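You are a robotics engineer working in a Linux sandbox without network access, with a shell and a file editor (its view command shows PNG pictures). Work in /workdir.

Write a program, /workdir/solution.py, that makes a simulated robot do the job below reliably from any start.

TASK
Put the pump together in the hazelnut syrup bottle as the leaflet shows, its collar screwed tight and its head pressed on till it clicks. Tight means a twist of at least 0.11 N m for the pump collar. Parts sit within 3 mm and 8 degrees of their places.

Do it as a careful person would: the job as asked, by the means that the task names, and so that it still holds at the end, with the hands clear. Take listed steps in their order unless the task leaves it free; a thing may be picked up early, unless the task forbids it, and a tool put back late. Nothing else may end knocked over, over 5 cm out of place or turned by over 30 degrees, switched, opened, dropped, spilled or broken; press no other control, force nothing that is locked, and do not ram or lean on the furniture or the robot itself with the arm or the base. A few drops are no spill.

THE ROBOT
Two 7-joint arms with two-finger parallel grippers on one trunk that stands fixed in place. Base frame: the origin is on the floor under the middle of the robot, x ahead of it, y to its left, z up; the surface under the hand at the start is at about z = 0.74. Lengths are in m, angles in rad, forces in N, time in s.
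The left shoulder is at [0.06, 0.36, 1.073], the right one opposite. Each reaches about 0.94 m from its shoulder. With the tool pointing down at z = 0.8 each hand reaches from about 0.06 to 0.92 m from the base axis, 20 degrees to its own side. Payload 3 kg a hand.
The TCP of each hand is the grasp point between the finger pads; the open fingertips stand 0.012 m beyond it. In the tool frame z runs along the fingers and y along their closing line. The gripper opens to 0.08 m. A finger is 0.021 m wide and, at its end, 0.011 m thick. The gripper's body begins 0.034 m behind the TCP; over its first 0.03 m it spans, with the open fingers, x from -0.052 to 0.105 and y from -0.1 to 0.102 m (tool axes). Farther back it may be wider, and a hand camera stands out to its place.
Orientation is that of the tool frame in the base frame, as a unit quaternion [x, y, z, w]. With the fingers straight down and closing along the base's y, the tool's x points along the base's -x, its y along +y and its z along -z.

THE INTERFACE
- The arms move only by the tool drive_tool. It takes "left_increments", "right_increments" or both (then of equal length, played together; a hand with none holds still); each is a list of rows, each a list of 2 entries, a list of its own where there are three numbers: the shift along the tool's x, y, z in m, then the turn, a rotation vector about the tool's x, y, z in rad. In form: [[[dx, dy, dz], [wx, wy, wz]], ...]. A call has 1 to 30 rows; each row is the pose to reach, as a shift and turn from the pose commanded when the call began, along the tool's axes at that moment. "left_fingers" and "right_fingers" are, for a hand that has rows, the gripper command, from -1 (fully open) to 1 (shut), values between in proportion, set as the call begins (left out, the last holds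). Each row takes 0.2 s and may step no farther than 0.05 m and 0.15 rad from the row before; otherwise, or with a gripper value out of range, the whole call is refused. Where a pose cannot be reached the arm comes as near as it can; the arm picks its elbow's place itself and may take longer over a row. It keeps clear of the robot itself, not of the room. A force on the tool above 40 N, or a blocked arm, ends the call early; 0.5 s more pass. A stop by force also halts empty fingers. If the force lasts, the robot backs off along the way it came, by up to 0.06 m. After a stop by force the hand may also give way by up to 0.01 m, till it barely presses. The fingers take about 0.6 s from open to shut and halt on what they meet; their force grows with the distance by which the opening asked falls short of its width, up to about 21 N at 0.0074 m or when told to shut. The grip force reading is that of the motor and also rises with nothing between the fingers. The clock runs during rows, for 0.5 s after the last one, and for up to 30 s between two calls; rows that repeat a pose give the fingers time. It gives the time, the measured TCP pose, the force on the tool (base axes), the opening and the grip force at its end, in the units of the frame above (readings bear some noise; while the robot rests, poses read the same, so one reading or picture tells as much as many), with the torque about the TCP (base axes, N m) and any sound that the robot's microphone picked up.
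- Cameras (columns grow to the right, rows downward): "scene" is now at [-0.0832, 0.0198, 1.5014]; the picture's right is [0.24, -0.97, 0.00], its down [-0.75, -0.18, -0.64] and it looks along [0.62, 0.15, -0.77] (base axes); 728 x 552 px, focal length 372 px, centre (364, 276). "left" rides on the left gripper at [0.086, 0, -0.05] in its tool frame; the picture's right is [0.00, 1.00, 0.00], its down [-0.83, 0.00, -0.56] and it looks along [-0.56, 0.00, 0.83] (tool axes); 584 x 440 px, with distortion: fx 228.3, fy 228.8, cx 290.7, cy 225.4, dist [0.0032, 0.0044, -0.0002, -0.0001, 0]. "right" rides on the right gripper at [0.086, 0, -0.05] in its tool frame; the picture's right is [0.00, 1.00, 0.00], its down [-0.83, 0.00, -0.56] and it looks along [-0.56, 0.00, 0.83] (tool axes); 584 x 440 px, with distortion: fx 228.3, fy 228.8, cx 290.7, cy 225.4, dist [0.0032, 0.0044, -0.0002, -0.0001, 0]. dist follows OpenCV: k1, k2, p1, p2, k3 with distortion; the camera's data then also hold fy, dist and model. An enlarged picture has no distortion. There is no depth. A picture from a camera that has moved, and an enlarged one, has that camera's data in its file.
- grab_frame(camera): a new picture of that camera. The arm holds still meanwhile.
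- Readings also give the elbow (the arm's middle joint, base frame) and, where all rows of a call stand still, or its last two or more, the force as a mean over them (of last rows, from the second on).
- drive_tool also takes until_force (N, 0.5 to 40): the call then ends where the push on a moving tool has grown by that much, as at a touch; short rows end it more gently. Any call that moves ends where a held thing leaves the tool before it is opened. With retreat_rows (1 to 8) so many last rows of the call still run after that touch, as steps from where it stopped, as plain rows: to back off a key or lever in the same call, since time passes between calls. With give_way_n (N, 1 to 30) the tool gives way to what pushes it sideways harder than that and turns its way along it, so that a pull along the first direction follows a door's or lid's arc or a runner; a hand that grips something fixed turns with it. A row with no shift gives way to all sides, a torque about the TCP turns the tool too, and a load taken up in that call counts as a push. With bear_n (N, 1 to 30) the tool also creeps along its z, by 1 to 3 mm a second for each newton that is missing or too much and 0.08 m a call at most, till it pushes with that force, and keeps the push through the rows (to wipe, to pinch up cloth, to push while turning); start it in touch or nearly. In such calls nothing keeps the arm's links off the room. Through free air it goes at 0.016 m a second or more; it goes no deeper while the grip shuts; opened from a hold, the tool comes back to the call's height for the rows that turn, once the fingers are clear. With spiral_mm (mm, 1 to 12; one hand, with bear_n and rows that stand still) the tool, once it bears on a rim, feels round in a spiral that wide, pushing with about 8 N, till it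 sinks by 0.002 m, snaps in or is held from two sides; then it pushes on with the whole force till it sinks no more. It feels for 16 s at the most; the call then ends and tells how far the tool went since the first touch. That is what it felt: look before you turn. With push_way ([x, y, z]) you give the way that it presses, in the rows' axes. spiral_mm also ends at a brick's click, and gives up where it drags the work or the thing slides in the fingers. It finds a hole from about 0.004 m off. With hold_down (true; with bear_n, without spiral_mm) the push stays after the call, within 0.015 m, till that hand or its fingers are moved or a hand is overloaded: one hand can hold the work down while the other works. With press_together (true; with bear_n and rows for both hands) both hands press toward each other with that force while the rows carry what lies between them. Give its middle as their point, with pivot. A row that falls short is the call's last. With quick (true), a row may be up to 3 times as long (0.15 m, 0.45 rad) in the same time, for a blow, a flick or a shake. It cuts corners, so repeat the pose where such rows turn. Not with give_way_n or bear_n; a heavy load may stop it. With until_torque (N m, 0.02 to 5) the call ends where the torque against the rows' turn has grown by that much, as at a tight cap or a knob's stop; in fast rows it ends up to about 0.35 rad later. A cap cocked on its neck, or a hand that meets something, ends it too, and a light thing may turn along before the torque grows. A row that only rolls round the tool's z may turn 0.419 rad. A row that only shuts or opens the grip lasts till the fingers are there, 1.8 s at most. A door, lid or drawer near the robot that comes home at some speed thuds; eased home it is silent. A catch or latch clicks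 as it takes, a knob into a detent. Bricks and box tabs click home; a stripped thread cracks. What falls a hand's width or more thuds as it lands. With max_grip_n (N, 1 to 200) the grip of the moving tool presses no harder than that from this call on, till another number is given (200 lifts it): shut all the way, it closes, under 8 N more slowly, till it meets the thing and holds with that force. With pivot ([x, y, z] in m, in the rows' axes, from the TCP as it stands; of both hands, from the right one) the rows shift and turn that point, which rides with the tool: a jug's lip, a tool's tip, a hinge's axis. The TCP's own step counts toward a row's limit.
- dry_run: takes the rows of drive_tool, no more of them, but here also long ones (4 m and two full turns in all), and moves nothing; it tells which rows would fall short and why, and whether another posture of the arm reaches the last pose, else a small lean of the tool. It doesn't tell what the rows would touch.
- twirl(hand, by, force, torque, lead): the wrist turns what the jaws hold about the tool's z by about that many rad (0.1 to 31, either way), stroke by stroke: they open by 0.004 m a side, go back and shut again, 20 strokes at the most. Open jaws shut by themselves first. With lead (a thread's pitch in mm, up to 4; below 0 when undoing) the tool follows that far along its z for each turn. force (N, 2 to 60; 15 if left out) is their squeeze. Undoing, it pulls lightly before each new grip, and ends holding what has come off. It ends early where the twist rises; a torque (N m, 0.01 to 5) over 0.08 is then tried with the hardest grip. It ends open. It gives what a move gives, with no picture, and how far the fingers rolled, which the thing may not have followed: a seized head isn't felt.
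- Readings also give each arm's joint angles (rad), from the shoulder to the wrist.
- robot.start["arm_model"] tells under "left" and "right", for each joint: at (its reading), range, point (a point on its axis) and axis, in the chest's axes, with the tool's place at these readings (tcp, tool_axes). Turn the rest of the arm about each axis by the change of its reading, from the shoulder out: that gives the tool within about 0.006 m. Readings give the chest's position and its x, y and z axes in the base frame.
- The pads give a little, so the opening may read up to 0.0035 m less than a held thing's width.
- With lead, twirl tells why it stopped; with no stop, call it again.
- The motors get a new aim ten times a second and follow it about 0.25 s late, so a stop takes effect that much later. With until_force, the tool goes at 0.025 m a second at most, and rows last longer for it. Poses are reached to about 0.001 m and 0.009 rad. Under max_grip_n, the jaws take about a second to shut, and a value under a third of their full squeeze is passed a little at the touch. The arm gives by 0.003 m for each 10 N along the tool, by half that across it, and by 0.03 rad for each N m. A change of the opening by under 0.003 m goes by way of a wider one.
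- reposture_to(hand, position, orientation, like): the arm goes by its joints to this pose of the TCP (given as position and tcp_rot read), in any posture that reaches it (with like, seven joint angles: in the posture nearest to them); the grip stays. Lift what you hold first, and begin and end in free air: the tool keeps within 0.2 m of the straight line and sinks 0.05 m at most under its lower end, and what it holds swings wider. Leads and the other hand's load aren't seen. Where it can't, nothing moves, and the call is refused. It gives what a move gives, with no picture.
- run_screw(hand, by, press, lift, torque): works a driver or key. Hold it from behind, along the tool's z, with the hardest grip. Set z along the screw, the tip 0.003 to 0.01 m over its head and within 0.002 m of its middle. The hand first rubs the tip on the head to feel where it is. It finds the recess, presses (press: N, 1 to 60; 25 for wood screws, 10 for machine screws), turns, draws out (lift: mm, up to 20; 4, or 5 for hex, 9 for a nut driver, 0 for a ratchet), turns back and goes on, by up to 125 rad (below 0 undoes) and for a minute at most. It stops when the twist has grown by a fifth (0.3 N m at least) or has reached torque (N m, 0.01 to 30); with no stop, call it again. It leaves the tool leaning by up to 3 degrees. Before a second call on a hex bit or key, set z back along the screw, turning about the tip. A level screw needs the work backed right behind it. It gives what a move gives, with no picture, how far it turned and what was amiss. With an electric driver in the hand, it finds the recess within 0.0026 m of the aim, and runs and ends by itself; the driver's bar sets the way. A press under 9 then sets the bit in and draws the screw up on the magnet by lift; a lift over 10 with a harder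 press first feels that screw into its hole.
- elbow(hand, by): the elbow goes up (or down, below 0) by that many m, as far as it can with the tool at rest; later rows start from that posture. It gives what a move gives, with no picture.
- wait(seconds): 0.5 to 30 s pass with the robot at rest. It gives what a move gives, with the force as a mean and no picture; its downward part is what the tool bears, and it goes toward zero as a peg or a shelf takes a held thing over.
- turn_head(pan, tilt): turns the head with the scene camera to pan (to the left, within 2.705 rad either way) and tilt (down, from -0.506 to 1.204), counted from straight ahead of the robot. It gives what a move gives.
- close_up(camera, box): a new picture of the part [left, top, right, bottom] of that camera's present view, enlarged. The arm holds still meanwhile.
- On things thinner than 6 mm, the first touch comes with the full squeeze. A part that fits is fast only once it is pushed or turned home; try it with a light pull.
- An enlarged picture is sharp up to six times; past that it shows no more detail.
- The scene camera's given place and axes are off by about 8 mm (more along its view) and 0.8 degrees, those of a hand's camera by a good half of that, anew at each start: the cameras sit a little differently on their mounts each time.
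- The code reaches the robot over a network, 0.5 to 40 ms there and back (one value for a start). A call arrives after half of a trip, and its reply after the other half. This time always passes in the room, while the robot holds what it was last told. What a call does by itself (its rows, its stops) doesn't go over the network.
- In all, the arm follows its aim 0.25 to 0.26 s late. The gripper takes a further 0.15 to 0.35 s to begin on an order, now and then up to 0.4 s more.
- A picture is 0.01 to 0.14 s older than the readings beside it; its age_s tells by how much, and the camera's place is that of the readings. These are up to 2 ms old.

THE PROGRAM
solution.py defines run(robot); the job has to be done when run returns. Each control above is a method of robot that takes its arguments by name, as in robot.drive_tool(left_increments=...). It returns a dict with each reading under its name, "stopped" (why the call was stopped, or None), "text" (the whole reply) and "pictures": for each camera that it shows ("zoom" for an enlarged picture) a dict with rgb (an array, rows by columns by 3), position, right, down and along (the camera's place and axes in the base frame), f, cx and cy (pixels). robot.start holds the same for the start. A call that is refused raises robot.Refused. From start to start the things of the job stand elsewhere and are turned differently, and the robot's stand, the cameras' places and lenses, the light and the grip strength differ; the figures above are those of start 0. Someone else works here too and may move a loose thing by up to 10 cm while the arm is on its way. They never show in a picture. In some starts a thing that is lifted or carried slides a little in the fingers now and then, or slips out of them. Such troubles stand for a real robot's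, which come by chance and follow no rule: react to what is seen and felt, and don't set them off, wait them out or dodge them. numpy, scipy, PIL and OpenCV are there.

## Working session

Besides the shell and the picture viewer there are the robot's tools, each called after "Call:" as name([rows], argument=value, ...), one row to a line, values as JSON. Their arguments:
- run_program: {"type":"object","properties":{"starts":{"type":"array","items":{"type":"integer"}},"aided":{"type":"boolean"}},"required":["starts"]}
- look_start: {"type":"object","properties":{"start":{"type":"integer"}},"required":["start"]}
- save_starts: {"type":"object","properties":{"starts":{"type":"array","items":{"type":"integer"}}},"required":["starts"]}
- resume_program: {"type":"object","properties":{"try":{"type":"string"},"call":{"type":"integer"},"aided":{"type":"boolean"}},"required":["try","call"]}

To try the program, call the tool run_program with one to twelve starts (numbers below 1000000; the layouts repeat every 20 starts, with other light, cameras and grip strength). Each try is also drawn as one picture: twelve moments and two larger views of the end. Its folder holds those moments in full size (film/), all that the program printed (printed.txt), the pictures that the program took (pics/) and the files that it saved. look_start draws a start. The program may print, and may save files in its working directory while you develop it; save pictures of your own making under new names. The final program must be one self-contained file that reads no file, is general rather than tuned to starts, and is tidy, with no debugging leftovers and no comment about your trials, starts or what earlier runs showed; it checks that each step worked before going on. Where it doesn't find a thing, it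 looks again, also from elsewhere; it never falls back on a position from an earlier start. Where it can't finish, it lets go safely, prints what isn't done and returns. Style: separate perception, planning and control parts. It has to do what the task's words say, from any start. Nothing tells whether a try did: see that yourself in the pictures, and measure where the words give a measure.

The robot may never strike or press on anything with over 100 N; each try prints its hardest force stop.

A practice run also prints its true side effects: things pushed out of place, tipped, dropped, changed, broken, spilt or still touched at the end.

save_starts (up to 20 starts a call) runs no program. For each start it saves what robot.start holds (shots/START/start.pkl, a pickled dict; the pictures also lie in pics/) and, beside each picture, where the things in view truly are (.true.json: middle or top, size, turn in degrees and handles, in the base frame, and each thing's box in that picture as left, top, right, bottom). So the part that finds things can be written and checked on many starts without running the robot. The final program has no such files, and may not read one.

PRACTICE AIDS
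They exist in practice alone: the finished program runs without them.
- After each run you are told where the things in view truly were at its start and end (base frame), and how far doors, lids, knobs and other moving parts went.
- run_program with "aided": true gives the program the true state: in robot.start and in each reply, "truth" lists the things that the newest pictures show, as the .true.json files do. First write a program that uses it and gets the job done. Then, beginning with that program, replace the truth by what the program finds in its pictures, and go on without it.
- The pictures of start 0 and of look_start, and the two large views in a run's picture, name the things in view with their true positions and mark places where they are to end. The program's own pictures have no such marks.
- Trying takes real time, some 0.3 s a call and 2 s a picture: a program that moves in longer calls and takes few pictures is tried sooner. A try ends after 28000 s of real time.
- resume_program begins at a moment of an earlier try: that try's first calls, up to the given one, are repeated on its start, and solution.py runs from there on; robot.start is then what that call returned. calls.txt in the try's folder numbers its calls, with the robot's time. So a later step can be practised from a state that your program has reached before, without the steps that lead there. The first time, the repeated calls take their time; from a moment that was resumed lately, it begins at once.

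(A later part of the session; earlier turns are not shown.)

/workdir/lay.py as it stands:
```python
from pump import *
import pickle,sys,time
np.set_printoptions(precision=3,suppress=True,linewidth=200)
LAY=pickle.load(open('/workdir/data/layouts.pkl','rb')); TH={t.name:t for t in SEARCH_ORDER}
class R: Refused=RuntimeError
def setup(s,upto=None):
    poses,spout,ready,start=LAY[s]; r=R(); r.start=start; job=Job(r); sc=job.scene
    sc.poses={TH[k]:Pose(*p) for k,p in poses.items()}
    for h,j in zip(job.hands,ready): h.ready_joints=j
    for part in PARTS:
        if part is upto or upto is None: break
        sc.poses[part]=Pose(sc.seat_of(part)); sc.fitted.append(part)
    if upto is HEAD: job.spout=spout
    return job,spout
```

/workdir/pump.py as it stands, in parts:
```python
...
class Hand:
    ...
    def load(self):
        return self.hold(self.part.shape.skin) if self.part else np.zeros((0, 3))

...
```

```bash
cd /workdir && sed -n 1,270p src/60_job*
```

```text
# ======================================================================================
# The job
# ======================================================================================

GOES = 7
SIDE_STEPS = ((0, 0), (1, 0), (-1, 0), (0, 1), (0, -1), (2, 0), (-2, 0),
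              (1, 1), (1, -1), (-1, 1), (-1, -1), (0, 2), (0, -2))
RUNNING_PUSH, TIGHTENING_PUSH, TIGHTENING_TWIST = 18, 29, 0.19
VANTAGES = ((0.35, 0.17, 1.09, 0), (0.6, 0.24, 1.06, -70), (0.45, 0.2, 1.06, -35), (0.36, 0.32, 1.12, 20),
            (0.52, 0.22, 1.06, -100))


class Job:
    """The steps that are left to do, and how each is carried out and checked."""

    def __init__(self, robot):
        readings = dict(robot.start)
        self.hands = [Hand(robot, side, readings) for side in ("left", "right")]
        self.scene = Scene()
        self.planner = Planner(self.scene, self.hands)
        self.troubles = (Setback, robot.Refused, ValueError, LookupError, cv2.error)
        self.worker = self.hands[0]
        self.released = None  # The part that was let go over the bottle and has not been looked at since.
        self.spout = None  # The heading that the spout is to have.
        self.shifted = np.zeros(3)  # How far the bottle has been moved out of the way.
        self.clicked = False
        self.steps = [("find the things", self.get_ready),
                      ("put in the barrel", partial(self.install, BARREL)),
                      ("put in the spring", partial(self.install, SPRING)),
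                      ("put in the plunger", partial(self.install, PLUNGER)),
                      ("put on the collar", partial(self.install, COLLAR)),
                      ("screw the collar tight", self.screw_down),
                      ("find the label", self.find_label),
                      ("press on the head", partial(self.install, HEAD)),
                      ("line up the spout", self.line_up_head)]

    def carry_out(self):
        """Takes the steps in their order, each in several goes if need be, and stops at one that fails."""
        while self.steps:
            name, step = self.steps[0]
            for go in range(GOES):
                try:
                    if go:
                        self.recover(regrip=go % 2 == 0)
                    step()
                    break
                except self.troubles as trouble:
                    print(f"Could not {name} yet: {trouble}")
            else:
                return
            print(f"Done: {name}")
            self.steps.pop(0)

    def finish(self):
        """Sets down what is still held, takes the hands clear and tells what is left to do."""
        for hand in self.in_turn():
            for action in ([self.set_down] if hand.part else []) + [self.back_off, self.park]:
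                try:
                    action(hand)
                except self.troubles as trouble:
                    print(f"While clearing the {hand.side} hand: {trouble}")
        print("Not done: " + ", ".join(name for name, _ in self.steps) if self.steps else "The pump is put together.")

    # Moving about and looking

    def other(self, hand):
        return self.hands[hand is self.hands[0]]

    def in_turn(self):
        return [self.worker, self.other(self.worker)]

    def park(self, hand):
        if length(hand.stance.p - hand.rest.p) > 0.02:
            hand.travel(hand.rest, self.scene.room())

    def take_turn(self, hand):
        """Parks the other hand, so that this one has the table to itself."""
        self.park(self.other(hand))
        self.worker = hand

    def back_off(self, hand):
        """Opens fingers that carry nothing and rises clear of the loose things."""
        if hand.part and not hand.still_holds():
            over_bottle = length((hand.foot - self.scene.mouth)[:2]) < 0.012
            self.released, hand.part, hand.hold = hand.part if over_bottle else None, None, None
        if not hand.part and hand.read("gripper_force") > 3:
            hand.let_go()
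        if not hand.part and abs(hand.stance.lean) > 55 * DEG:
            hand.move(backed(hand.stance, 0.035), step=GENTLE)
        hand.move(self.scene.room().route(hand.stance, hand.stance, hand.load)[0], step=GENTLE)

    def get_ready(self):
        for hand in self.hands:
            hand.go(hand.stance.raised(max(0, hand.lookout.p[2] - hand.stance.p[2])), hand.lookout)
            hand.ready_joints = hand.joints
        for hand in self.hands:
            if not hand.calibrate():
                hand.go(hand.lookout._replace(yaw=-30 * DEG * hand.sign))
                hand.calibrate()
        self.search(SEARCH_ORDER, needed=(LEAFLET, STAND, BOTTLE))

    def search(self, things, needed):
        """Looks for the things, from one pair of vantage points after another till the needed ones are found."""
        for x, y, z, yaw in VANTAGES:
            for hand in self.in_turn():
                hand.travel(Stance(np.array([x, y * hand.sign, z]), yaw * DEG * hand.sign), self.scene.room())
                if not hand.part and hand.width < FULL_OPENING - 0.005:
                    hand.set_opening(FULL_OPENING)
            things = self.scene.survey(self.hands, things)
            if not set(things) & set(needed):
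                return
        raise Setback("found no " + " and no ".join(thing.name for thing in things if thing in needed))

    def recover(self, regrip):
        """Takes the hands back and looks over the table; to regrip, it sets down what is still held."""
        for hand in self.in_turn():
            self.back_off(hand)
        away = self.scene.fitted + [hand.part for hand in self.hands] + [self.released]
        self.search([thing for thing in SEARCH_ORDER if thing not in away], needed=[BOTTLE])
        for hand in self.hands:
            if regrip and hand.part:
                self.set_down(hand)

    # Taking a part

    def install(self, part):
        if self.released is part and self.confirm_seat(part):
            return
        hand = next((hand for hand in self.hands if hand.part), None) or self.fetch(part)
        if upside_down(hand.hold):
            hand = self.hand_over(hand)
        if self.planner.delivery(hand, part, hand.hold) is None:
            self.set_down(hand)
            hand = self.fetch(part)
        self.insert(hand)
        if not self.confirm_seat(part):
            raise Setback(f"the {part.name} is not in its place")

    def fetch(self, part):
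        """Finds the part and picks it up; gives the hand that holds it."""
        if part not in self.scene.poses:
            self.search([part], needed=[part])
        if self.scene.by_stand_edge(part) and (plan := self.planner.viewpoints(part)):
            self.inspect(part, *plan)
        plan = self.planner.grasp(part, self.worker, self.spout)
        if plan is None:
            self.make_room(part)
            raise Setback(f"the {part.name} was out of the fingers' reach")
        return self.pick_up(part, *plan)

    def inspect(self, part, hand, stances):
        """Looks at a loose part from each of the stances, which tells how high it rests."""
        middle, views = self.scene.poses[part](part.shape.middle), []
        self.take_turn(hand)
        for stance in stances:
            hand.travel(stance, self.scene.room())
            views.append(hand.close_view([middle], part.shape.height / 2 + 0.05, hand.whole_view()))
        self.scene.check_stand(hand)
        self.scene.check_rest(part, views)

    def make_room(self, part):
        """Moves a thing that keeps the hands from the part."""
        for thing in self.planner.obstacles(part):
            if thing is BOTTLE:
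                if plan := self.planner.bottle_move(part, self.shifted):
                    return self.shift_bottle(*plan)
            elif plan := self.planner.grasp(thing, self.worker, self.spout):
                return self.set_down(self.pick_up(thing, *plan))

    def shift_bottle(self, hand, stance, shift):
        """Lifts the bottle a little by its neck and stands it down again after the shift."""
        scene = self.scene
        self.take_turn(hand)
        hand.travel(stance.raised(0.07), scene.room())
        hand.set_opening(NECK_WIDTH + 0.02)
        scene.check_bottle(hand)
        stance = stance.at([*scene.poses[BOTTLE].p[:2], stance.p[2]])
        hand.go(stance.raised(0.07), stance, step=GENTLE, until_force=4)
        hand.settle(stance)
        if hand.grip(NECK_WIDTH):
            goal = stance.at(stance.p + shift)
            hand.go(stance.raised(0.015), goal.raised(0.015), step=CREEP)
            hand.move(goal.raised(-0.001), step=0.0015, until_force=6)
            scene.put_bottle(Pose(goal.p))
            self.shifted += shift
        hand.let_go()

    def pick_up(self, part, hand, grasp, room):
        """Measures the part from close by, grips it and lifts it; gives the hand."""
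        scene = self.scene
        self.take_turn(hand)
        hand.travel(scene.room().route(grasp.stance, grasp.stance, hand.load)[0], room, then=grasp)
        scene.check_bottle_roughly(hand)
        hand.set_opening(grasp.opening)
        if stand_gap(scene.poses[STAND], grasp.stance.p) < 0.04 and part is not BARREL:
            scene.check_stand(hand)
        for reach in (8 * MM, 3 * MM):
            grasp = regrasp(part, scene.check_part(hand, part, reach), grasp)
            if scene.room(wary=False, without=[part]).hand_clearance(grasp.stance, grasp.opening) < -1.5 * MM:
                raise Setback(f"there is no room for that grasp of the {part.name}")
            hand.go(hand.stance.at([*grasp.stance.p[:2], hand.stance.p[2]]))
            hand.go(grasp.stance.raised(HOVER), until_force=5)
        hand.settle(grasp.stance.raised(HOVER - 0.01))
        hand.go(grasp.stance.raised(0.004), step=GENTLE, until_force=4)
        hand.move(grasp.stance, step=0.0015, until_force=4)
        hold = centred(hand.tool.inverse() @ grasp.stance.tool @ grasp.hold)
        slack = grasp.width - 0.002 if grasp.makeshift else PAD_SLACK
        if length(hand.stance.p - grasp.stance.p) > 0.005 or not hand.grip(grasp.width, slack):
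            hand.set_opening(max(grasp.opening, hand.width + 0.008))
            raise Setback(f"the fingers did not close on the {part.name}")
        hand.part, hand.hold = part, hold
        del scene.poses[part]
        hand.go(hand.stance.raised(0.07), step=GENTLE)
        if grasp.makeshift:
            self.set_down(hand)
            raise Setback(f"the {part.name} had to be moved to a free spot first")
        return hand

    def hand_over(self, giver):
        """Passes a part held by its foot to the other hand, which takes it by its top."""
        part, taker, room = giver.part, self.other(giver), self.scene.room()
        self.take_turn(giver)
        plan = self.planner.meeting(giver, part, giver.hold)
        if plan is None:
            raise Setback(f"the hands cannot meet with the {part.name}")
        offer, planned = plan
        giver.travel(offer, room)
        taker.set_opening(planned.opening)
        taker.travel(backed(planned.stance, 0.14), room)
        try:
            self.measure_hold(giver)
            pose = giver.tool @ giver.hold
            grasp = min(takings(part, pose, planned.stance.yaw),
                        key=lambda each: abs(each.stance.roll - planned.stance.roll))
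            taker.go(backed(grasp.stance, 0.05))
            taker.settle(backed(grasp.stance, 0.025))
            taker.go(grasp.stance, step=CREEP, until_force=4)
            if not taker.grip(grasp.width):
                taker.set_opening(grasp.opening)
                raise Setback(f"the other hand did not get hold of the {part.name}")
            taker.part, taker.hold = part, centred(taker.tool.inverse() @ pose)
            giver.let_go()
            giver.go(backed(giver.stance, 0.04), backed(giver.stance, 0.16), step=2 * GENTLE)
        finally:
            if not taker.part:
                taker.move(backed(taker.stance, 0.14), step=2 * GENTLE)
        self.take_turn(taker)
        return taker

    def measure_hold(self, hand):
        if not self.scene.check_hold(hand):
            raise Setback(f"the {hand.part.name} does not show in the fingers")

    def set_down(self, hand):
        """Puts the held part down on a free spot of the table."""
        self.take_turn(hand)
        self.scene.check_hold(hand)
        stance = self.planner.landing(hand)
        hand.travel(stance.raised(0.02), self.scene.room())
        hand.move(stance.raised(-0.013), step=0.0015, until_force=3)
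        part, pose = hand.part, hand.tool @ hand.hold
        self.scene.poses[part] = resting(part, pose.R, pose(part.shape.middle), TABLE)
        hand.let_go()
        self.back_off(hand)

    # Putting a part in

    def insert(self, hand):
        """Carries the held part to the bottle, lowers it into its place and lets go."""
```

```bash
cd /workdir && sed -n 271,530p src/60_job*
```

```text
        scene, part = self.scene, hand.part
        self.take_turn(hand)
        if abs(upright_lean(hand.hold)) > 45 * DEG:
            hand.travel(self.planner.outlook(hand, scene.mouth[2] + 0.06), scene.room())
            scene.check_mouth(hand)
        aligned = part is HEAD and self.planner.delivery(hand, part, hand.hold, self.spout)
        stance = aligned or self.planner.delivery(hand, part, hand.hold)
        if stance is None:
            raise Setback(f"there is no way to the bottle with the {part.name}")
        yaw = stance.yaw
        hand.travel(stance.raised(0.028), scene.room())
        for _ in range(3):
            before = scene.mouth
            self.measure_hold(hand)
            scene.check_mouth(hand)
            if aligned:
                yaw += wrap(spout_yaw(hand.hold, self.spout) - yaw)
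            if length(scene.mouth - before) < 0.004:
                break
            hand.go(carrying(hand.hold, yaw, scene.mouth + 0.03 * UP), step=GENTLE)
        self.lower(hand, yaw)
        self.released = part
        hand.let_go()
        self.back_off(hand)

    def lower(self, hand, yaw):
        """Feels the held part past the rims in its way and on to its place."""
        scene, part = self.scene, hand.part
        mouth, axis = scene.mouth, scene.poses[BOTTLE].p
        hand.go(carrying(hand.hold, yaw, mouth + 0.02 * UP), step=GENTLE)
        if part is BARREL:
            self.feel_in(hand, yaw, mouth, 0.012)
            mouth = self.feel_in(hand, yaw, mouth - 0.084 * UP, 0.012)
        elif part is COLLAR:
            self.feel_in(hand, yaw, mouth - 0.026 * UP, 0.01)
            mouth = self.feel_in(hand, yaw, axis + 0.148 * UP, 0.005)
        else:
            mouth = self.feel_in(hand, yaw, mouth, 0.0035 if part is HEAD else 0.005)
        bottom = np.r_[mouth[:2], release_height(part, hand.hold)]
        if part is HEAD:
            return self.press_home(hand, yaw, np.r_[scene.poses[COLLAR].p[:2], bottom[2]])
        if bottom[2] < hand.foot[2] - 0.012:
            hand.move(carrying(hand.hold, yaw, bottom + 0.009 * UP), step=0.005, until_force=4)
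        on_seat = bottom[2] < TABLE + part.seat + THREAD_DEPTH * (part is COLLAR) + 0.5 * MM
        hand.move(carrying(hand.hold, yaw, bottom - 0.003 * on_seat * UP), step=0.0015, until_force=4)
        print("   short", (hand.foot[2] - bottom[2]) / MM, hand.read("ft_force"))
        if hand.foot[2] - bottom[2] > 0.004:
            scene.check_hold(hand)
        if hand.foot[2] - bottom[2] > 0.005:
            raise Setback(f"the {part.name} stops {(hand.foot[2] - bottom[2]) / MM:.0f} mm short of its place")

    @staticmethod
    def feel_in(hand, yaw, entry, depth):
        """Lowers the part's foot so far past the entry, trying to each side where it meets a rim; gives the way in."""
        for aside in SIDE_STEPS:
            place = entry + about_z(yaw) @ [*aside, 0] * 1.1 * MM
            above = carrying(hand.hold, yaw, place + 0.004 * UP)
            if hand.stance.p[2] > above.p[2] + 0.003:
                if not hand.move(above, step=0.005, until_force=3.5):
                    continue
            elif hand.stance.p[2] < above.p[2] - 0.001:
                hand.go(hand.stance.raised(above.p[2] - hand.stance.p[2]), step=GENTLE)
            hand.settle(above)
            if hand.move(carrying(hand.hold, yaw, place - depth * UP), step=0.002, until_force=3.5):
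                return place
            print("   rim", (hand.foot - place) / MM)
            if hand.foot[2] < place[2] - 0.004:
                return place
        raise Setback(f"the {hand.part.name} does not go in")

    def press_home(self, hand, yaw, seat):
        """Presses the head down in small steps till it clicks, and lets the spring bring it back up."""
        for depth in np.arange(0.005, -0.008, -0.0015):
            hand.move(carrying(hand.hold, yaw, seat + depth * UP), step=0.001, until_force=20)
            print("   press", depth, hand.tool(hand.hold.p)[2] - seat[2], hand.read("ft_force"))
            if any(sound in hand.readings["text"] for sound in ("snap", "click")):
                self.clicked = True
                return hand.move(carrying(hand.hold, yaw, seat), step=0.001)
            if hand.read("ft_force")[2] > 28:
                break
        raise Setback("the head did not click")

    def confirm_seat(self, part):
        """Looks whether the part that has left the hand sits in its place; notes its pose if it shows on the bottle."""
        scene, hand = self.scene, self.worker
        self.over_bottle(hand, 0.045)
        seat = scene.seat_of(part) + THREAD_DEPTH * (part is COLLAR) * UP
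        if part is SPRING:
            hand.go(Stance(scene.mouth + about_z(hand.stance.yaw) @ [0.07, 0, 0.05], hand.stance.yaw))
            pose = Pose(seat) if scene.check_spring(hand) else None
        else:
            spouts = self.spout + span(math.pi, 12 * DEG) if part is HEAD else [0]
            pose = scene.check_seat(hand, part, np.arange(-0.004, 0.022, 0.001), spouts)
        self.released = None
        if pose is None:
            return False
        scene.poses[part] = pose
        if abs(pose.p[2] - seat[2]) > 0.006 or pose.tilt > 13 * DEG or part is HEAD and not self.clicked:
            return False
        scene.poses[part] = pose if part in (COLLAR, HEAD) else Pose(np.r_[pose.p[:2], seat[2]], pose.R)
        scene.fitted.append(part)
        return True

    def over_bottle(self, hand, height):
        """Brings the open hand over the bottle, pointing down, so far above the pump."""
        self.take_turn(hand)
        top = max(part.seat + part.shape.height for part in (*self.scene.fitted, self.released) if part)
        hand.travel(self.planner.outlook(hand, TABLE + top + height), self.scene.room())
        if hand.width < 0.045:
            hand.set_opening(0.05)

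    # Screwing the collar down

    def screw_down(self):
        """Turns the collar, stroke by stroke, till it stalls on its seat, and then tight."""
        hand = self.worker
        self.over_bottle(hand, 0.025)
        seated = TABLE + COLLAR.seat + COLLAR.from_top.limit + FINGERTIP + MM
        height = seated + min(self.collar_rise(hand), THREAD_DEPTH)
        for _ in range(10):
            self.grip_collar(hand, height)
            stalled = self.run_collar_down(hand, seated)
            home = hand.stance.p[2] < seated + 0.002
            tight = stalled and home and self.tighten(hand)
            if stalled and not home:
                hand.roll(-min(2.0, hand.spare_turn(1)), 0.2, bear_n=5, give_way_n=1)
            hand.bear(1)
            hand.set_opening(0.044)
            height = max(hand.stance.p[2], seated - MM) + 0.5 * MM
            print("   stroke", stalled, (height - seated) / MM)
            if tight:
                break
        else:
            raise Setback("the collar does not get tight")
        self.back_off(hand)
        if self.collar_rise(hand) > 0.0025:
            raise Setback("the collar is not screwed home")

    def collar_rise(self, hand):
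        """Measures how far the collar stands above its seat."""
        seat = self.scene.seat_of(COLLAR)
        pose = self.scene.check_seat(hand, COLLAR, np.arange(-0.003, 0.014, 0.001))
        if pose is None:
            raise Setback("the collar does not show on the bottle")
        self.scene.poses[COLLAR] = pose
        return pose.p[2] - seat[2]

    def grip_collar(self, hand, height):
        """Winds the wrist back, centres the fingers on the bottle and shuts them on the collar."""
        yaw = hand.stance.yaw + hand.spare_turn(1)
        hand.go(Stance(hand.stance.p, yaw))
        self.scene.check_bottle(hand, 3 * MM)
        for rise in (0, 0.002):
            goal = Stance(np.r_[self.scene.poses[BOTTLE].p[:2], height + rise], yaw)
            hand.go(goal.at([*goal.p[:2], hand.stance.p[2]]), goal, step=GENTLE, until_force=5)
            hand.settle(goal)
            if hand.grip(COLLAR.from_top.width):
                return
            hand.set_opening(0.044)
        raise Setback("the fingers did not close on the collar")

    @staticmethod
    def run_collar_down(hand, seated):
        """Turns the collar as far as the wrist goes, slowly near its seat; tells whether it stalled."""
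        hand.bear(RUNNING_PUSH)
        while (spare := hand.spare_turn(-1)) > 0.3:
            free = (hand.stance.p[2] - seated) / THREAD_PITCH * math.tau
            angle, step = (min(free, spare), 0.3) if free > 0.9 else (spare, 0.1)
            turned, arrived = hand.roll(angle, step, bear_n=RUNNING_PUSH, give_way_n=1, until_torque=0.09)
            print("   turn", angle, step, turned, (hand.stance.p[2] - seated) / MM, hand.read("ft_force"), hand.read("ft_torque"), hand.tool.axis)
            if not arrived:
                return True
            if turned < 0.1:
                break
        return False

    @staticmethod
    def tighten(hand):
        """Bears the bottle down so that it keeps still, and turns till the collar twice withstands the twist."""
        withstood = 0
        for _ in range(8):
            angle = min(hand.spare_turn(-1) + 0.2, 0.15 if withstood else 0.3)
            if angle < 0.15:
                break
            hand.bear(TIGHTENING_PUSH, 14)
            turned, arrived = hand.roll(angle, 0.025, bear_n=TIGHTENING_PUSH, until_torque=TIGHTENING_TWIST)
            print("   tighten", turned / DEG, arrived, hand.read("ft_force"), hand.read("ft_torque"))
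            stalled = "torque" in (hand.readings["stopped"] or "") or hand.read("ft_torque")[2] > TIGHTENING_TWIST
            if stalled and withstood and (arrived or turned < 5 * DEG):
                return True
            withstood += stalled
        return False

    def find_label(self):
        """Looks at the bottle from one side after another, till two views agree where the label's middle is."""
        hand, headings = self.worker, []
        self.over_bottle(hand, 0.045)
        first = hand.stance.yaw
        yaws = np.linspace(first - hand.spare_turn(-1), first + hand.spare_turn(1), 9)
        edges = [first] if self.spout is None else self.spout + math.pi + np.array([-1, 1]) * LABEL_HALF_ANGLE
        for yaw in sorted(yaws, key=lambda yaw: np.abs(wrap(np.subtract(edges, yaw))).min()):
            hand.go(hand.stance._replace(yaw=yaw))
            seen = self.scene.check_label(hand)
            print("   label", seen and seen / DEG)
            if seen is None:
                continue
            for before in headings:
                if abs(wrap(seen - before)) < 4 * DEG:
                    self.spout = wrap(before + wrap(seen - before) / 2)
                    return
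            headings.append(seen)
        raise Setback("the label does not show")

    def line_up_head(self):
        """Checks that the head stands over the bottle's middle with its spout over the label, else sets it right."""
        scene, hand = self.scene, self.worker
        self.find_label()
        for allowance in (0.7, 0.7, 0.8, 0.9):
            self.over_bottle(hand, 0.045)
            self.collar_rise(hand)
            pose = scene.check_seat(hand, HEAD, span(4 * MM, MM), self.spout + span(math.pi, 12 * DEG))
            if pose is None:
                raise Setback("the head does not show on the pump")
            scene.poses[HEAD] = pose
            seat = np.r_[scene.poses[COLLAR].p[:2], pose.p[2]]
            aside, spout = (pose(HEAD.shape.middle) - seat) * [1, 1, 0], heading(pose.R[:, 0])
            askew, lean = wrap(self.spout - spout), length(aside) / SWAY_RADIUS
            print("   lined", aside / MM, askew / DEG, pose.tilt / DEG)
            if max(length(aside) / PLACE_TOLERANCE, math.hypot(askew, lean) / ANGLE_TOLERANCE) < allowance:
                return
            self.adjust_head(hand, seat, aside, spout, float(np.clip(askew, -100 * DEG, 100 * DEG)))
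        raise Setback("the head does not stay in line")

    def adjust_head(self, hand, seat, aside, spout, angle):
        """Grips the head on the pump, sets it upright over the seat and turns it counterclockwise by the angle."""
        first = hand.stance.yaw
        yaws = [yaw for yaw in spout + span(3 * math.pi, math.pi)
                if all(-hand.spare_turn(-1) < end - first < hand.spare_turn(1) for end in (yaw, yaw + angle))]
        if not yaws:
            raise Setback("the wrist cannot turn the head that far")
        start, goal = righting(aside, seat, min(yaws, key=lambda yaw: abs(yaw - first)))
        hand.go(hand.stance._replace(yaw=start.yaw))
        hand.go(start.raised(HOVER), start, step=GENTLE, until_force=4)
        hand.settle(start)
        if hand.grip(HEAD.from_top.width) and hand.move(goal, step=0.001, until_force=4):
            hand.move(goal._replace(yaw=goal.yaw + angle), until_force=4)
        hand.let_go()
        self.back_off(hand)


def run(robot):
    job = Job(robot)
    try:
        job.carry_out()
    except Exception as error:
        print(f"Gave up: {error!r}")
    job.finish()
```

```bash
cd /workdir && cat src/27_scene*; cat ed.py; cat t16.py; cat t32.py
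```

```text
# ======================================================================================
# Perception: what is known of the things, kept up to date through the hands' cameras
# ======================================================================================

SURE = {BOTTLE: 0.45, BARREL: 0.4, SPRING: 0.38, PLUNGER: 0.7, COLLAR: 0.5, HEAD: 0.5}
SEARCH_ORDER = (LEAFLET, STAND, BOTTLE, BARREL, HEAD, COLLAR, PLUNGER, SPRING)


class Scene:
    """The poses of the things that stand about, and of the parts that are in the bottle."""

    def __init__(self):
        self.poses = {}
        self.fitted = []

    def room(self, wary=True, without=()):
        return Room({thing: pose for thing, pose in self.poses.items() if thing not in without}, wary)

    def distance(self, part, place):
        """How near the part comes to the upright line through the place."""
        return np.linalg.norm((self.poses[part](part.shape.skin) - place)[:, :2], axis=1).min()

    def by_stand_edge(self, part):
        """Whether the part rests so near the plate's edge that one view cannot tell on which side of it."""
        return abs(stand_gap(self.poses[STAND], self.poses[part](part.shape.middle))) < 0.02

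    def hidden_share(self, part, eye):
        """How much of the resting part the other things hide from the eye."""
        core = self.poses[part](part.shape.core)
        return np.any([shape.hides(pose.local(core), pose.local(eye)) for shape, pose in self.screens(part)], 0).mean()

    def screens(self, thing, hand=None):
        """What may hide the thing: the other things, and the part in that hand."""
        known = {other: pose for other, pose in self.poses.items() if other is not SPRING or other not in self.fitted}
        return screens_of(known, thing) + ([(hand.part.shape, hand.tool @ hand.hold)] if hand and hand.part else [])

    def put_bottle(self, pose):
        """Notes the bottle's pose; what is in it goes along."""
        shift = (pose.p - self.poses.get(BOTTLE, pose).p) * [1, 1, 0]
        self.poses[BOTTLE] = Pose(np.r_[pose.p[:2], TABLE])
        for part in self.fitted:
            self.poses[part] = Pose(self.poses[part].p + shift, self.poses[part].R)

    def seat_of(self, part):
        return self.poses[BOTTLE].p + part.seat * UP

    @property
    def tip(self):
        """The thing whose top the next part goes onto or into."""
        return PLUNGER if PLUNGER in self.fitted else BARREL if BARREL in self.fitted else BOTTLE

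    @property
    def mouth(self):
        return self.poses[self.tip].on_axis(self.tip.shape.height)

    def survey(self, hands, things):
        """Checks or finds the things from where the hands are; gives those that were not found."""
        wholes, missing = [hand.whole_view() for hand in hands], []
        for thing in (thing for thing in SEARCH_ORDER if thing in things):
            if thing in self.poses and self._still_there(hands, thing):
                continue
            known = {other: pose for other, pose in self.poses.items()
                     if other is not thing and (thing is not BOTTLE or other not in self.fitted)}
            pose = self._spot(hands, wholes, thing, known)
            if pose is None:
                missing.append(thing)
                if isinstance(thing, Part):
                    self.poses.pop(thing, None)
            elif thing is BOTTLE:
                self.put_bottle(pose)
            else:
                self.poses[thing] = pose
        return missing

    def _still_there(self, hands, thing):
        if thing is LEAFLET:
            return True
        pose = self.poses[thing]
        for hand in hands:
            view = hand.close_view(pose(thing.shape.skin), 0.02)
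            match = track(view, thing, pose, self.screens(thing, hand), 4 * MM)
            if match.visible > 0.5 and match.support > (0.45 if thing is SPRING else 0.55):
                return length(match.pose.p - pose.p) < 0.005
        return False

    def _spot(self, hands, wholes, thing, known):
        if thing in (LEAFLET, STAND):
            score, pose = max(seeds(thing, wholes, known, 1), default=(0, None), key=lambda seed: seed[0])
            if score < 0.55:
                return None
            if thing is LEAFLET:
                return Pose(pose((0.01, 0, 0)), pose.R)
            matches = [track(hand.close_view(pose(thing.shape.skin), 0.02), thing, pose, [], 8 * MM) for hand in hands]
            return max(matches, key=lambda match: match.support * match.visible).pose
        best = (0.0, None)
        for first, view, point in self._leads(hands, wholes, thing, known):
            size = thing.shape.height / 2 + 0.05
            others = [hand.close_view([point], size, whole) for hand, whole in zip(hands, wholes) if hand is not first]
            best = max(best, identify([view] + others, thing, point, known), key=lambda verdict: verdict[0])
            if best[0] > SURE[thing]:
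                break
        return best[1] if best[0] > 0.65 * SURE[thing] else None

    @staticmethod
    def _leads(hands, wholes, thing, known):
        """Yields places worth a close look, each with the hand that saw it and that hand's enlarged picture."""
        size = thing.shape.height / 2 + 0.05
        if thing is BOTTLE or thing is BARREL and STAND in known:
            feet = ([pose.p for _, pose in seeds(thing, wholes, known, 2)] if thing is BOTTLE
                    else [known[STAND].p + STAND_HEIGHT * UP])
            for foot, (hand, whole) in itertools.product(feet, zip(hands, wholes)):
                view = hand.close_view([foot + thing.shape.height / 2 * UP], size, whole)
                yield hand, view, foot + thing.shape.middle
        if thing is BOTTLE:
            return
        leads = [(score, pose.p + 0.014 * UP, hand, whole) for hand, whole in zip(hands, wholes)
                 for score, pose in seeds(thing, [whole], known, 8 if thing is SPRING else 3) if score > 0.25]
        examined = []
        for _, point, hand, whole in sorted(leads, key=lambda lead: -lead[0]):
            if any(other is hand and view.contains(view.project(point + lattice([-0.02, 0.02], [-0.02, 0.02], 0))).all()
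                   for other, view in examined):
                continue
            view = hand.close_view([point], size, whole)
            examined.append((hand, view))
            for score, pose in seeds(thing, [view], known, 2 if thing is SPRING else 1):
                if score > (0.5 if thing is SPRING else 0.3):
                    yield hand, view, pose.p + 0.014 * UP

    def check_bottle_roughly(self, hand):
        """Makes sure that the bottle shows nowhere but where it is known to be."""
        known = {thing: self.poses[thing] for thing in (LEAFLET, BOTTLE)}
        for score, pose in seeds(BOTTLE, [hand.whole_view()], known, 2):
            if score > 0.6 and 0.03 < length(pose.p - self.poses[BOTTLE].p) < 0.12:
                raise Setback("the bottle has been moved")

    def check_stand(self, hand):
        pose = self.poses[STAND]
        match = track(hand.close_view(pose(STAND.shape.skin), 0.01), STAND, pose, self.screens(STAND, hand), 4 * MM)
        if match.visible > 0.4 and match.support > 0.6:
            self.poses[STAND] = match.pose

    def check_rest(self, part, views):
        """Finds out anew, from views of different sides, how and on what a loose part rests."""
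        known = {other: pose for other, pose in self.poses.items() if other is not part}
        merit, pose = identify(views, part, self.poses[part](part.shape.middle), known)
        if merit < 0.65 * SURE[part]:
            raise Setback(f"the {part.name} is not where it was")
        self.poses[part] = pose

    def check_part(self, hand, part, reach):
        """Measures a loose part anew from close by."""
        pose = self.poses[part]
        view = hand.close_view(pose(part.shape.skin), reach + 0.008)
        slack = leeway(2, 0.2, 2 if part is BARREL and not is_lying(pose) else 0.5, 10)
        match = track(view, part, pose, self.screens(part), reach, slack)
        if match.visible < 0.25:
            return pose
        if match.support < 0.3:
            raise Setback(f"the {part.name} is not where it was")
        self.poses[part] = match.pose
        return match.pose

    def check_bottle(self, hand, reach=6 * MM):
        pose = self.poses[BOTTLE]
        view = hand.close_view(pose(BOTTLE.shape.skin), reach + 0.005)
        match = track(view, BOTTLE, pose, self.screens(BOTTLE, hand), reach, leeway(2, 0.1, 0.1, 5))
        if match.visible > 0.25:
            if match.support < 0.3:
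                raise Setback("the bottle is not where it was")
            self.put_bottle(match.pose)
        return view

    def check_label(self, hand):
        """Measures the heading of the label's middle; None where no edge of it shows."""
        view = self.check_bottle(hand, 3 * MM)
        return label_heading(view, self.poses[BOTTLE])

    def check_mouth(self, hand):
        """Measures the bottle and then the top of what is in it."""
        self.check_bottle(hand)
        if self.tip is BOTTLE:
            return
        view = hand.close_view([self.mouth, self.mouth - (0.05 if COLLAR in self.fitted else 0.02) * UP], 0.018)
        for part in [COLLAR] * (COLLAR in self.fitted) + [self.tip]:
            slack = leeway(1.5, 0.2, 2 if part is PLUNGER else 0.5, 5)
            match = track(view, part, self.poses[part], self.screens(part, hand), 3 * MM, slack)
            if match.visible > 0.5 and match.support < 0.3:
                raise Setback(f"the {part.name} does not show in the bottle")
            if match.visible > 0.2 and match.support > 0.35:
                self.poses[part] = match.pose

    def check_hold(self, hand):
        """Measures how the hand holds its part; tells whether the picture leaves room for it to be in the fingers."""
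        view = hand.close_view(hand.tool(hand.load), 0.014)
        view.tool, view.camera = Pose(np.zeros(3)), hand.mount
        screens = [(shape, hand.tool.inverse() @ pose) for shape, pose in self.screens(hand.part)]
        if outline(view, hand.part.shape, hand.hold, MM, screens)[2] < 0.15:
            return True
        match = find_hold(view, hand.part, hand.hold, screens)
        if match.support > 0.25:
            hand.hold = match.pose
        return match.support > 0.25

    def check_spring(self, hand):
        """Tells whether coils show in the barrel, which the camera has to look down into."""
        view = hand.close_view([self.mouth], 0.02)
        match = track(view, BARREL, self.poses[BARREL], self.screens(BARREL), 2 * MM)
        disc = lattice(span(6 * MM, 0.3 * MM), span(6 * MM, 0.3 * MM), BARREL.shape.height)
        pixels = view.project(match.pose(disc[np.hypot(disc[:, 0], disc[:, 1]) < 6 * MM]))
        share = sample(fine_detail(view, 0.5 * MM * view.scale(self.mouth)), pixels).mean()
        print("   coils", share)
        return match.support > 0.3 and share > 0.35

    def check_seat(self, hand, part, rises, spouts=(0,)):
        """Measures a part in the bottle, at one of the rises over its seat; gives its pose, or None."""
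        self.check_bottle(hand)
        seat = np.r_[self.poses[COLLAR if part is HEAD else BOTTLE].p[:2], TABLE + part.seat]
        poses = [Pose(seat, about_z(spout)) for spout in spouts]
        points = np.vstack([pose(part.shape.skin) + rise * UP for pose in poses for rise in (rises[0], rises[-1])])
        view, screens = hand.close_view(points[points[:, 2] > TABLE + 0.13], 0.012), self.screens(part)
        changes = lattice(span(4 * MM, MM), span(4 * MM, MM), rises, 0, 0, 0)
        if part is HEAD:
            changes[:, 3:] = np.cross(UP, changes[:, :3]) / SWAY_RADIUS
        matches = [track(view, part, start, screens, 1.6 * MM, leeway(0.7, 2, 3, 10), span(2 * MM, MM))
                   for _, start in scan(view, part.shape, poses, changes, 0.8 * MM, 3, screens=screens)]
        match = max(matches, key=lambda match: match.support, default=Match(poses[0], 0.0, 0.0))
        return match.pose if match.support > 0.42 and (part is not BARREL or shows_bore(view, match.pose)) else None

def sub(path, old, new, count=1):
    s=open('/workdir/src/'+path).read()
    assert s.count(old)>=1, 'missing in %s: %s'%(path,old[:60])
    assert count!=1 or s.count(old)==1, 'several in %s: %s'%(path,old[:60])
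    open('/workdir/src/'+path,'w').write(s.replace(old,new))
def block(path, start, end, new):
    s=open('/workdir/src/'+path).read()
    i=s.index(start); j=s.index(end,i+len(start)) if end else len(s)
    open('/workdir/src/'+path,'w').write(s[:i]+new+s[j:])
from lay import *
def plan_all(job,spout):
    sc=job.scene; out=[]
    for part in PARTS:
        try:
            h,g,room=job.planner.grasp(part,job.worker,spout if part is HEAD else None); job.worker=h
            d=job.planner._detour(h,part,g.hold,spout)
            out.append('%s %s y%4.0f l%3.0f o%2.0f m%.0f c%2.0f%s'%(part.name[:3],h.side[0],g.stance.yaw/DEG,g.stance.lean/DEG,(g.opening-g.width)*1000,g.margin*1000,room.hand_clearance(g.stance,g.opening)*1000,' +%.1f'%d if d else ''))
        except Setback as e: out.append('NONE '+part.name)
        sc.poses[part]=Pose(sc.seat_of(part)); sc.fitted.append(part)
    return out
if __name__=='__main__':
    for s in range(20+int(sys.argv[1]),40,2):
        t0=time.time(); print(s,' | '.join(plan_all(*setup(s))),'%.0fs'%(time.time()-t0),flush=True)
from lay import *
rng=np.random.default_rng(int(sys.argv[1])); N=int(sys.argv[2])
def attempt(job,part,spout):
    sc=job.scene; log=[]
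    for go in range(4):
        plan=job.planner.grasp(part,job.worker,spout if part is HEAD else None)
        if plan:
            h,g,room=plan
            return ' '.join(log+['makeshift w%.0f'%(g.width*1000) if g.makeshift else 'ok +%.1f'%job.planner._detour(h,part,g.hold,spout)])
        for thing in job.planner.obstacles(part):
            if thing is BOTTLE:
                if p:=job.planner.bottle_move(part,job.shifted):
                    sc.put_bottle(Pose(sc.poses[BOTTLE].p+p[2])); job.shifted+=p[2]; log.append('SHIFT l%.0f'%(p[1].lean/DEG)); break
            elif job.planner.grasp(thing,job.worker,spout):
                sc.poses[thing]=resting(thing,sc.poses[thing].R,free_spots(sc.room(without=[thing]))[0],TABLE); log.append('MOVE '+thing.name); break
        else: break
    pose=sc.poses[part]
    near=sorted((sc.distance(part,q(t.shape.middle)),t.name) for t,q in sc.poses.items() if t is not part and t not in sc.fitted)[:2]
    return ' '.join(log)+' NONE '+str([(round(float(x),3),n) for x,n in near])+' standgap %.3f leaf %.3f'%(stand_gap(sc.poses[STAND],pose(part.shape.middle)),-sc.poses[LEAFLET].local(pose(part.shape.middle))[0])
if __name__=='__main__':
  for it in range(N):
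    s=int(rng.integers(20,40)); part=PARTS[it%5]; job,spout=setup(s,part); sc=job.scene
    rot=part.rests[int(rng.integers(len(part.rests)))] if part is not BARREL else part.rests[1]
    a,b=sc.poses[part].p,sc.poses[BOTTLE].p
    for _ in range(500):
        p=a+(b-a)*rng.uniform(0,1)+np.r_[rng.normal(0,0.035,2),0]
        pose=resting(part,about_z(rng.uniform(-3.14,3.14))@rot,p,TABLE+STAND_HEIGHT*(stand_gap(sc.poses[STAND],p)<0))
        if is_lying(pose): pose=propped(part,pose,sc.poses[STAND])
        pts=pose(part.shape.skin); pts[:,2]+=0.002
        if sc.room(False,[part]).clearance(with_radius(pts,0))>0.0005: break
    else: continue
    sc.poses[part]=pose; t0=time.time()
    d=length((pose(part.shape.middle)-b)[:2])
    print(it,s,part.name,round(pose.tilt/DEG),'d %.3f'%d,attempt(job,part,spout),'%.0fs'%(time.time()-t0),flush=True)
```

```bash
cd /workdir && cat lay.py; ls shots | head -50; python3 - <<'E'
import json,glob
f=sorted(glob.glob('shots/20/pics/*.true.json'))
print(f)
print(json.dumps(json.load(open(f[0])))[:3000])
E
```

```text
from pump import *
import pickle,sys,time
np.set_printoptions(precision=3,suppress=True,linewidth=200)
LAY=pickle.load(open('/workdir/data/layouts.pkl','rb')); TH={t.name:t for t in SEARCH_ORDER}
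class R: Refused=RuntimeError
def setup(s,upto=None):
    poses,spout,ready,start=LAY[s]; r=R(); r.start=start; job=Job(r); sc=job.scene
    sc.poses={TH[k]:Pose(*p) for k,p in poses.items()}
    for h,j in zip(job.hands,ready): h.ready_joints=j
    for part in PARTS:
        if part is upto or upto is None: break
        sc.poses[part]=Pose(sc.seat_of(part)); sc.fitted.append(part)
    if upto is HEAD: job.spout=spout
    return job,spout
0
1
10
11
12
13
14
15
16
17
18
19
2
3
4
5
6
7
8
9
[]Traceback (most recent call last):
  File "<stdin>", line 4, in <module>
IndexError: list index out of range
```

```bash
cd /workdir && cat src/25_find*
```

```text
# ======================================================================================
# Perception: finding things on the table
# ======================================================================================

CELL = 0.005
CELLS_X, CELLS_Y = np.arange(0.15, 1.05, CELL), np.arange(-0.5, 0.5, CELL)
WORK_AREA = np.array([[0.22, -0.42], [0.88, 0.42]])


def table_colour(view):
    """The logarithm of the table's colour in this picture."""
    if view.whole is not None:
        pixels = lattice(*(np.arange(8, size - 8, 12) for size in view.size))
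        there = sample(view.whole.smooth, view.whole.project(view.at_height(pixels, TABLE)))
        return table_colour(view.whole) + np.median(np.log((sample(view.smooth, pixels) + 4) / (there + 4)), 0)
    spots = lattice(np.arange(0.38, 0.72, 0.01), np.arange(-0.28, 0.38, 0.01), TABLE)
    spots = spots[view.sees(spots)]
    samples = sample(view.smooth, view.project(spots)) if len(spots) > 30 else view.smooth[::8, ::8].reshape(-1, 3)
    samples = np.log(samples + 4)
    colour = np.median(samples, 0)
    for _ in range(4):
        weights = np.exp(-((samples - colour) ** 2).sum(1) / 0.25 ** 2) + 1e-9
        colour = weights @ samples / weights.sum()
    return colour


def tones(view):
    """How much each pixel looks like each kind of thing, judged against the table."""
    colour = (np.log(view.smooth + 4) - table_colour(view)).astype(np.float32)
    bright, warm = colour.mean(2), colour[..., 0] - colour[..., 2]
    patch = 0.003 * view.scale(view.at_height(view.size / 2, TABLE))
    dx, dy = (cv2.Sobel(bright, -1, *order) / 8 for order in ((1, 0), (0, 1)))
    xx, yy, xy = (blur(a * b, patch) for a, b in ((dx, dx), (dy, dy), (dx, dy)))
    crossing = np.sqrt(np.maximum((xx + yy) / 2 - np.hypot((xx - yy) / 2, xy), 0))
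    busy = blur(ramp(np.hypot(dx, dy), 0.015, 0.05), patch)
    return {"pale": ramp(bright, 0.15, 0.35) * ramp(-warm, -0.3, -0.2),
            "amber": ramp(warm, 0.22, 0.38) * ramp(-bright, -0.2, 0),
            "ivory": ramp(warm, 0.07, 0.14) * ramp(-warm, -0.32, -0.24) * ramp(bright, -0.3, -0.1),
            "blue": ramp(-warm, 0.25, 0.55),
            "dark": ramp(-bright, 0.25, 0.55) * ramp(-np.abs(warm), -0.25, -0.12),
            "wiry": busy * ramp(crossing, 0.006, 0.025) * ramp(-blur(bright, patch), -0.35, -0.15)}


def fine_detail(view, size):
    """Which pixels lie on lines about so many pixels wide."""
    grey = np.log(view.rgb.mean(2) + 25)
    return ramp(np.abs(blur(grey, size / 3) - blur(grey, size)), 0.04, 0.08)


def pattern(thing):
    """Points of the thing that should show its tone, and points round it that should not."""
    if thing is LEAFLET:
        inner = lattice([0.01, 0.03, 0.06], np.linspace(-0.2, 0.2, 11), 0)
        inner[:, 2] = inner[:, 0] * math.tan(60 * DEG)
        return inner, np.vstack([lattice(-0.012, np.linspace(-0.2, 0.2, 11), 0),
                                 lattice([0.0, 0.01, 0.02], [-0.22, 0.22], 0)])
    if thing is STAND:
        along = np.linspace(-0.02, 0.176, 9)
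        return (lattice(along, [-0.029, 0.029], STAND_HEIGHT),
                np.vstack([lattice(along, [-0.046, 0.046], STAND_HEIGHT),
                           lattice([-0.037, 0.193], span(0.03, 0.015), STAND_HEIGHT)]))
    if thing is BOTTLE:
        return np.vstack([0.018 * RING[::3] + z * UP for z in (0.01, 0.05, 0.095, 0.115)]), 0.05 * RING
    inner, outer = (0.004, 0.024) if thing is SPRING else (0.007, 0.032)
    return inner * RING[::2] + 0.014 * UP, outer * RING + 0.014 * UP


def sweep(layers, inner, outer, yaws, outer_weight):
    """Scores each table cell for the pattern; layers are (view, tone, mask). Gives the best score and its yaw."""
    planes, border = {}, 50
    for z in np.unique(np.r_[inner[:, 2], outer[:, 2]]):
        points, plane = lattice(CELLS_X, CELLS_Y, TABLE + z), 0
        for view, tone, mask in layers:
            pixels = view.project(points)
            seen = view.sees(points) * sample(mask, pixels)
            plane = plane + np.column_stack([sample(tone, pixels) * seen, seen])
        plane = plane.reshape(len(CELLS_X), len(CELLS_Y), 2).astype(np.float32)
        planes[z] = np.pad(plane, ((border, border), (border, border), (0, 0)))

    def mean(points):
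        total = sum(planes[z][i:i + len(CELLS_X), j:j + len(CELLS_Y)]
                    for (i, j), z in zip(np.rint(points[:, :2] / CELL).astype(int) + border, points[:, 2]))
        return total[..., 0] / np.maximum(total[..., 1], 0.6 * len(points))

    scores = np.array([mean(inner @ about_z(yaw).T) - outer_weight * mean(outer @ about_z(yaw).T) for yaw in yaws])
    return scores.max(0), np.asarray(yaws)[scores.argmax(0)]


def clear_of(view, known):
    """A mask of the pixels that none of the known things, given with their poses, covers."""
    mask = np.ones(view.rgb.shape[:2], np.float32)
    for thing, pose in known.items():
        points = thing.shape.skin
        if thing is STAND:
            continue
        if thing is BARREL:
            points = points[points[:, 2] > 0.08]
        pixels = np.clip(view.project(pose(points)), -5000, 5000).astype(np.int32)
        hull = cv2.convexHull(pixels)
        cv2.fillConvexPoly(mask, hull, 0)
        cv2.polylines(mask, [hull], True, 0, max(1, round(0.008 * view.scale(pose.p))))
    return mask


def seeds(thing, views, known, count):
    """The likeliest places of the thing in the views, best first, as (score, pose on the table)."""
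    layers = [(view, view.tones[thing.tone], clear_of(view, known)) for view in views]
    yaws = {LEAFLET: span(30 * DEG, 2 * DEG), STAND: span(90 * DEG, 3 * DEG) - math.pi / 2}.get(thing, [0.0])
    small = isinstance(thing, Part)
    score, yaw = sweep(layers, *pattern(thing), yaws, 1.5 if small else 1.0)
    places = lattice(CELLS_X, CELLS_Y, TABLE).reshape(*score.shape, 3)
    if thing is LEAFLET:
        score[np.abs(places[..., 1]) > 0.35] = -1
    else:
        score[((places[..., :2] < WORK_AREA[0]) | (places[..., :2] > WORK_AREA[1])).any(-1)] = -1
    found = []
    while len(found) < count and score.max() > 0.02:
        cell = np.unravel_index(score.argmax(), score.shape)
        found.append((float(score[cell]), Pose(places[cell], about_z(yaw[cell]))))
        score[np.linalg.norm(places - places[cell], axis=-1) < 0.028] = -1
    return found


def resting(thing, rotation, place, level):
    """The thing's pose at that rotation with its middle over the place and its lowest point on the level."""
    middle, lowest = rotation @ thing.shape.middle, (thing.shape.skin @ rotation[2]).min()
    return Pose(np.array([place[0] - middle[0], place[1] - middle[1], level - lowest]), rotation)


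def stand_gap(stand, points):
    """How far the points lie outside the stand's plate; below zero inside."""
    low, high = STAND.shape.wire[:, :2].min(0), STAND.shape.wire[:, :2].max(0)
    local = stand.local(points)[..., :2]
    return np.maximum(low - local, local - high).max(-1)


def propped(thing, pose, stand):
    """The lying thing, tipped and raised the way that it comes to rest across the stand's edge or pegs."""
    pivot, across, rests = pose(thing.shape.middle), unit(np.cross(UP, pose.axis)), []
    for angle in span(24 * DEG, DEG):
        tipped = moved(pose, pivot, np.r_[0, 0, 0, angle * across])
        points = tipped(thing.shape.skin)
        x, y, _ = stand.local(points).T
        pegs = [height * (np.hypot(x - place, y) < radius) for place, radius, height in STAND_PEGS]
        lift = (TABLE + np.max([STAND_HEIGHT * (stand_gap(stand, points) < 0), *pegs], 0) - points[:, 2]).max()
        rests.append((lift, Pose(tipped.p + lift * UP, tipped.R)))
    return min(rests, key=lambda rest: rest[0])[1]


def on_ray(view, thing, rotation, point, level):
    """The thing resting on the level, its middle on the line of sight to the point."""
    height = resting(thing, rotation, point, level)(thing.shape.middle)[2]
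    return resting(thing, rotation, view.at_height(view.project(point), height), level)


def supported(view, thing, pose, known):
    """The poses that look like this one in the view and rest on the table, on the stand's plate or across its edge."""
    for level, side in ((TABLE, 1), (TABLE + STAND_HEIGHT, -1)):
        candidate = on_ray(view, thing, pose.R, pose(thing.shape.middle), level)
        gap = stand_gap(known[STAND], candidate(thing.shape.middle)) if STAND in known else 1.0
        if side * gap > -0.003:
            yield candidate
            if STAND in known and is_lying(pose):
                rest = propped(thing, candidate, known[STAND])
                if abs(rest.tilt - candidate.tilt) > 3 * DEG:
                    yield on_ray(view, thing, rest.R, pose(thing.shape.middle), rest(thing.shape.skin)[:, 2].min())


def screens_of(known, thing):
    return [(other.shape, pose) for other, pose in known.items() if other is not thing and other is not LEAFLET]


def is_lying(pose):
    return bool(abs(pose.axis[2]) < 0.7)


def spun(thing, pose):
    """The pose, and for the spring also its other turns about its own axis, which are hard to tell apart."""
    return [pose @ Pose(np.zeros(3), about_z(k * math.tau / 6)) for k in range(6 if thing is SPRING else 1)]


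def track(view, thing, pose, screens, reach, slack=leeway(2, 0.2, 0.5, 5), rises=0):
    """Fits the thing to the view, within the reach of where it is expected to rest and at one of the rises."""
    step = max(0.4 * MM, reach / 8)
    yaws = span(9 * DEG, 3 * DEG) if thing is HEAD or is_lying(pose) else span(4 * DEG, DEG) if thing is STAND else 0
    changes = lattice(span(reach, step), span(reach, step), rises, 0, 0, yaws)
    starts = scan(view, thing.shape, spun(thing, pose), changes, 0.8 * step, 2, screens=screens)
    reaches = (max(1.2, 1.5 * step / MM), 0.8, 0.5, 0.4)
    return max((fit([view], thing.shape, start, slack, reaches, screens) for _, start in starts),
               key=lambda match: match.support, default=Match(pose, 0.0, 0.0))


def credit(view, thing, match):
    """How well the match explains the picture, by its outline and its tone."""
    core = match.pose(thing.shape.core)
    tone = sample(view.tones[thing.tone], view.project(core))[view.sees(core)]
    return match.support * math.sqrt(tone.mean() if len(tone) else 0)


def identify(views, thing, point, known):
    """The best pose of the thing at rest near the point as the first view sees it, and its credit in all views."""
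    view, screens, verdicts = views[0], screens_of(known, thing), [(0.0, None)]
    shifts = lattice(span(0.02, 2 * MM), span(0.02, 2 * MM), 0, 0, 0, 0)
    for rotation in thing.rests:
        count = 24 if thing is HEAD or is_lying(Pose(point, rotation)) else 1
        rotations = [about_z(k * math.tau / count) @ rotation for k in range(count)]
        starts = [on_ray(view, thing, each, point, TABLE) for each in rotations]
        for _, rough in scan(view, thing.shape, starts, shifts, 1.3 * MM, 2, view.tones[thing.tone], screens):
            for start in supported(view, thing, rough, known):
                first = track(view, thing, start, screens, 3 * MM)
                if credit(view, thing, first) < 0.5 * max(verdict[0] for verdict in verdicts):
                    continue
                matches = [first] + [track(other, thing, first.pose, screens, 4 * MM) for other in views[1:]]
                shown = np.array([match.visible for match in matches]) ** 2
                credits = [credit(each, thing, match) for each, match in zip(views, matches)]
                best = matches[np.argmax(credits * shown)]
                verdicts.append((float(shown @ credits / max(shown.sum(), 0.5)), best.pose))
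    return max(verdicts, key=lambda verdict: verdict[0])


def find_hold(view, part, hold, screens):
    """Fits the part in the fingers, near the hold that is expected; the frame of view and screens is the tool's."""
    near = lattice(span(2 * MM, MM), 0, span(2 * MM, MM), 0, span(3 * DEG, 3 * DEG), 0)
    far = lattice(span(9 * MM, MM), 0, span(14 * MM, MM), 0, span(15 * DEG, 3 * DEG), 0)
    if abs(hold.axis[0]) > 0.7:
        far = far[:, [2, 1, 0, 3, 4, 5]]
    spins = span(20 * DEG, 5 * DEG) if part is HEAD else [0]
    guesses = [guess @ Pose(np.zeros(3), about_z(spin)) for guess in spun(part, hold) for spin in spins]
    slack = np.array([1.5 * MM, 0.5 * MM, 1.5 * MM, 0.7 * DEG, 3 * DEG, 0.7 * DEG])
    slack[3:] += 8 * DEG * np.abs(hold.axis) * [1, 0, 1]
    starts = [hold] + [start for changes in (near, far)
                       for _, start in scan(view, part.shape, guesses, changes, 0.7 * MM, 2, screens=screens)]
    matches = [fit([view], part.shape, start, slack, (1.2, 0.8, 0.5, 0.4), screens) for start in starts]
    gripped = hold.local(np.zeros(3))[2]

    def merit(match):
        slide, swing = length(match.pose.on_axis(gripped) - hold.on_axis(gripped)), length(match.pose.axis - hold.axis)
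        spin = abs(turn_of(hold.R.T @ match.pose.R)[2]) * (part is HEAD)
        return match.support - 6 * slide - 0.7 * (swing + spin)

    return max(matches, key=merit)


def shows_bore(view, barrel):
    """Whether the barrel's mouth is darker than its rim, which tells it from the clear neck of the empty bottle."""
    rim, bore = (np.log(sample(view.smooth, view.project(barrel(radius * RING + BARREL.shape.height * UP))) + 4)
                 for radius in (9.9 * MM, 3 * MM))
    return np.median(rim) - np.median(bore) > 0.6


def label_heading(view, bottle):
    """The heading of the label's middle, from an upright edge between pale paper and glass; None if none shows."""
    angles = np.arange(360) * DEG
    outward = np.column_stack([np.cos(angles), np.sin(angles), 0 * angles])
    points = bottle.p + LABEL_RADIUS * outward[:, None] + np.linspace(*LABEL_HEIGHTS, 25)[:, None] * UP
    bright = np.log(sample(view.smooth, view.project(points))[..., 1] + 4)
    facing = (unit((view.camera.p - points[:, 0]) * [1, 1, 0]) * outward).sum(1)
    usable = (facing > 0.45) & view.sees(points).all(1)
    steps = sum(np.roll(bright, -k, 0) - np.roll(bright, k, 0) for k in (1, 3, 5)) / 3
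    strength, middle = max((contrast.max(), contrast.argmax() * DEG + side * LABEL_HALF_ANGLE) for side in (1, -1)
                           for contrast in [np.percentile(side * steps, 25, axis=1) * usable])
    return wrap(middle) if strength > 0.22 else None
```

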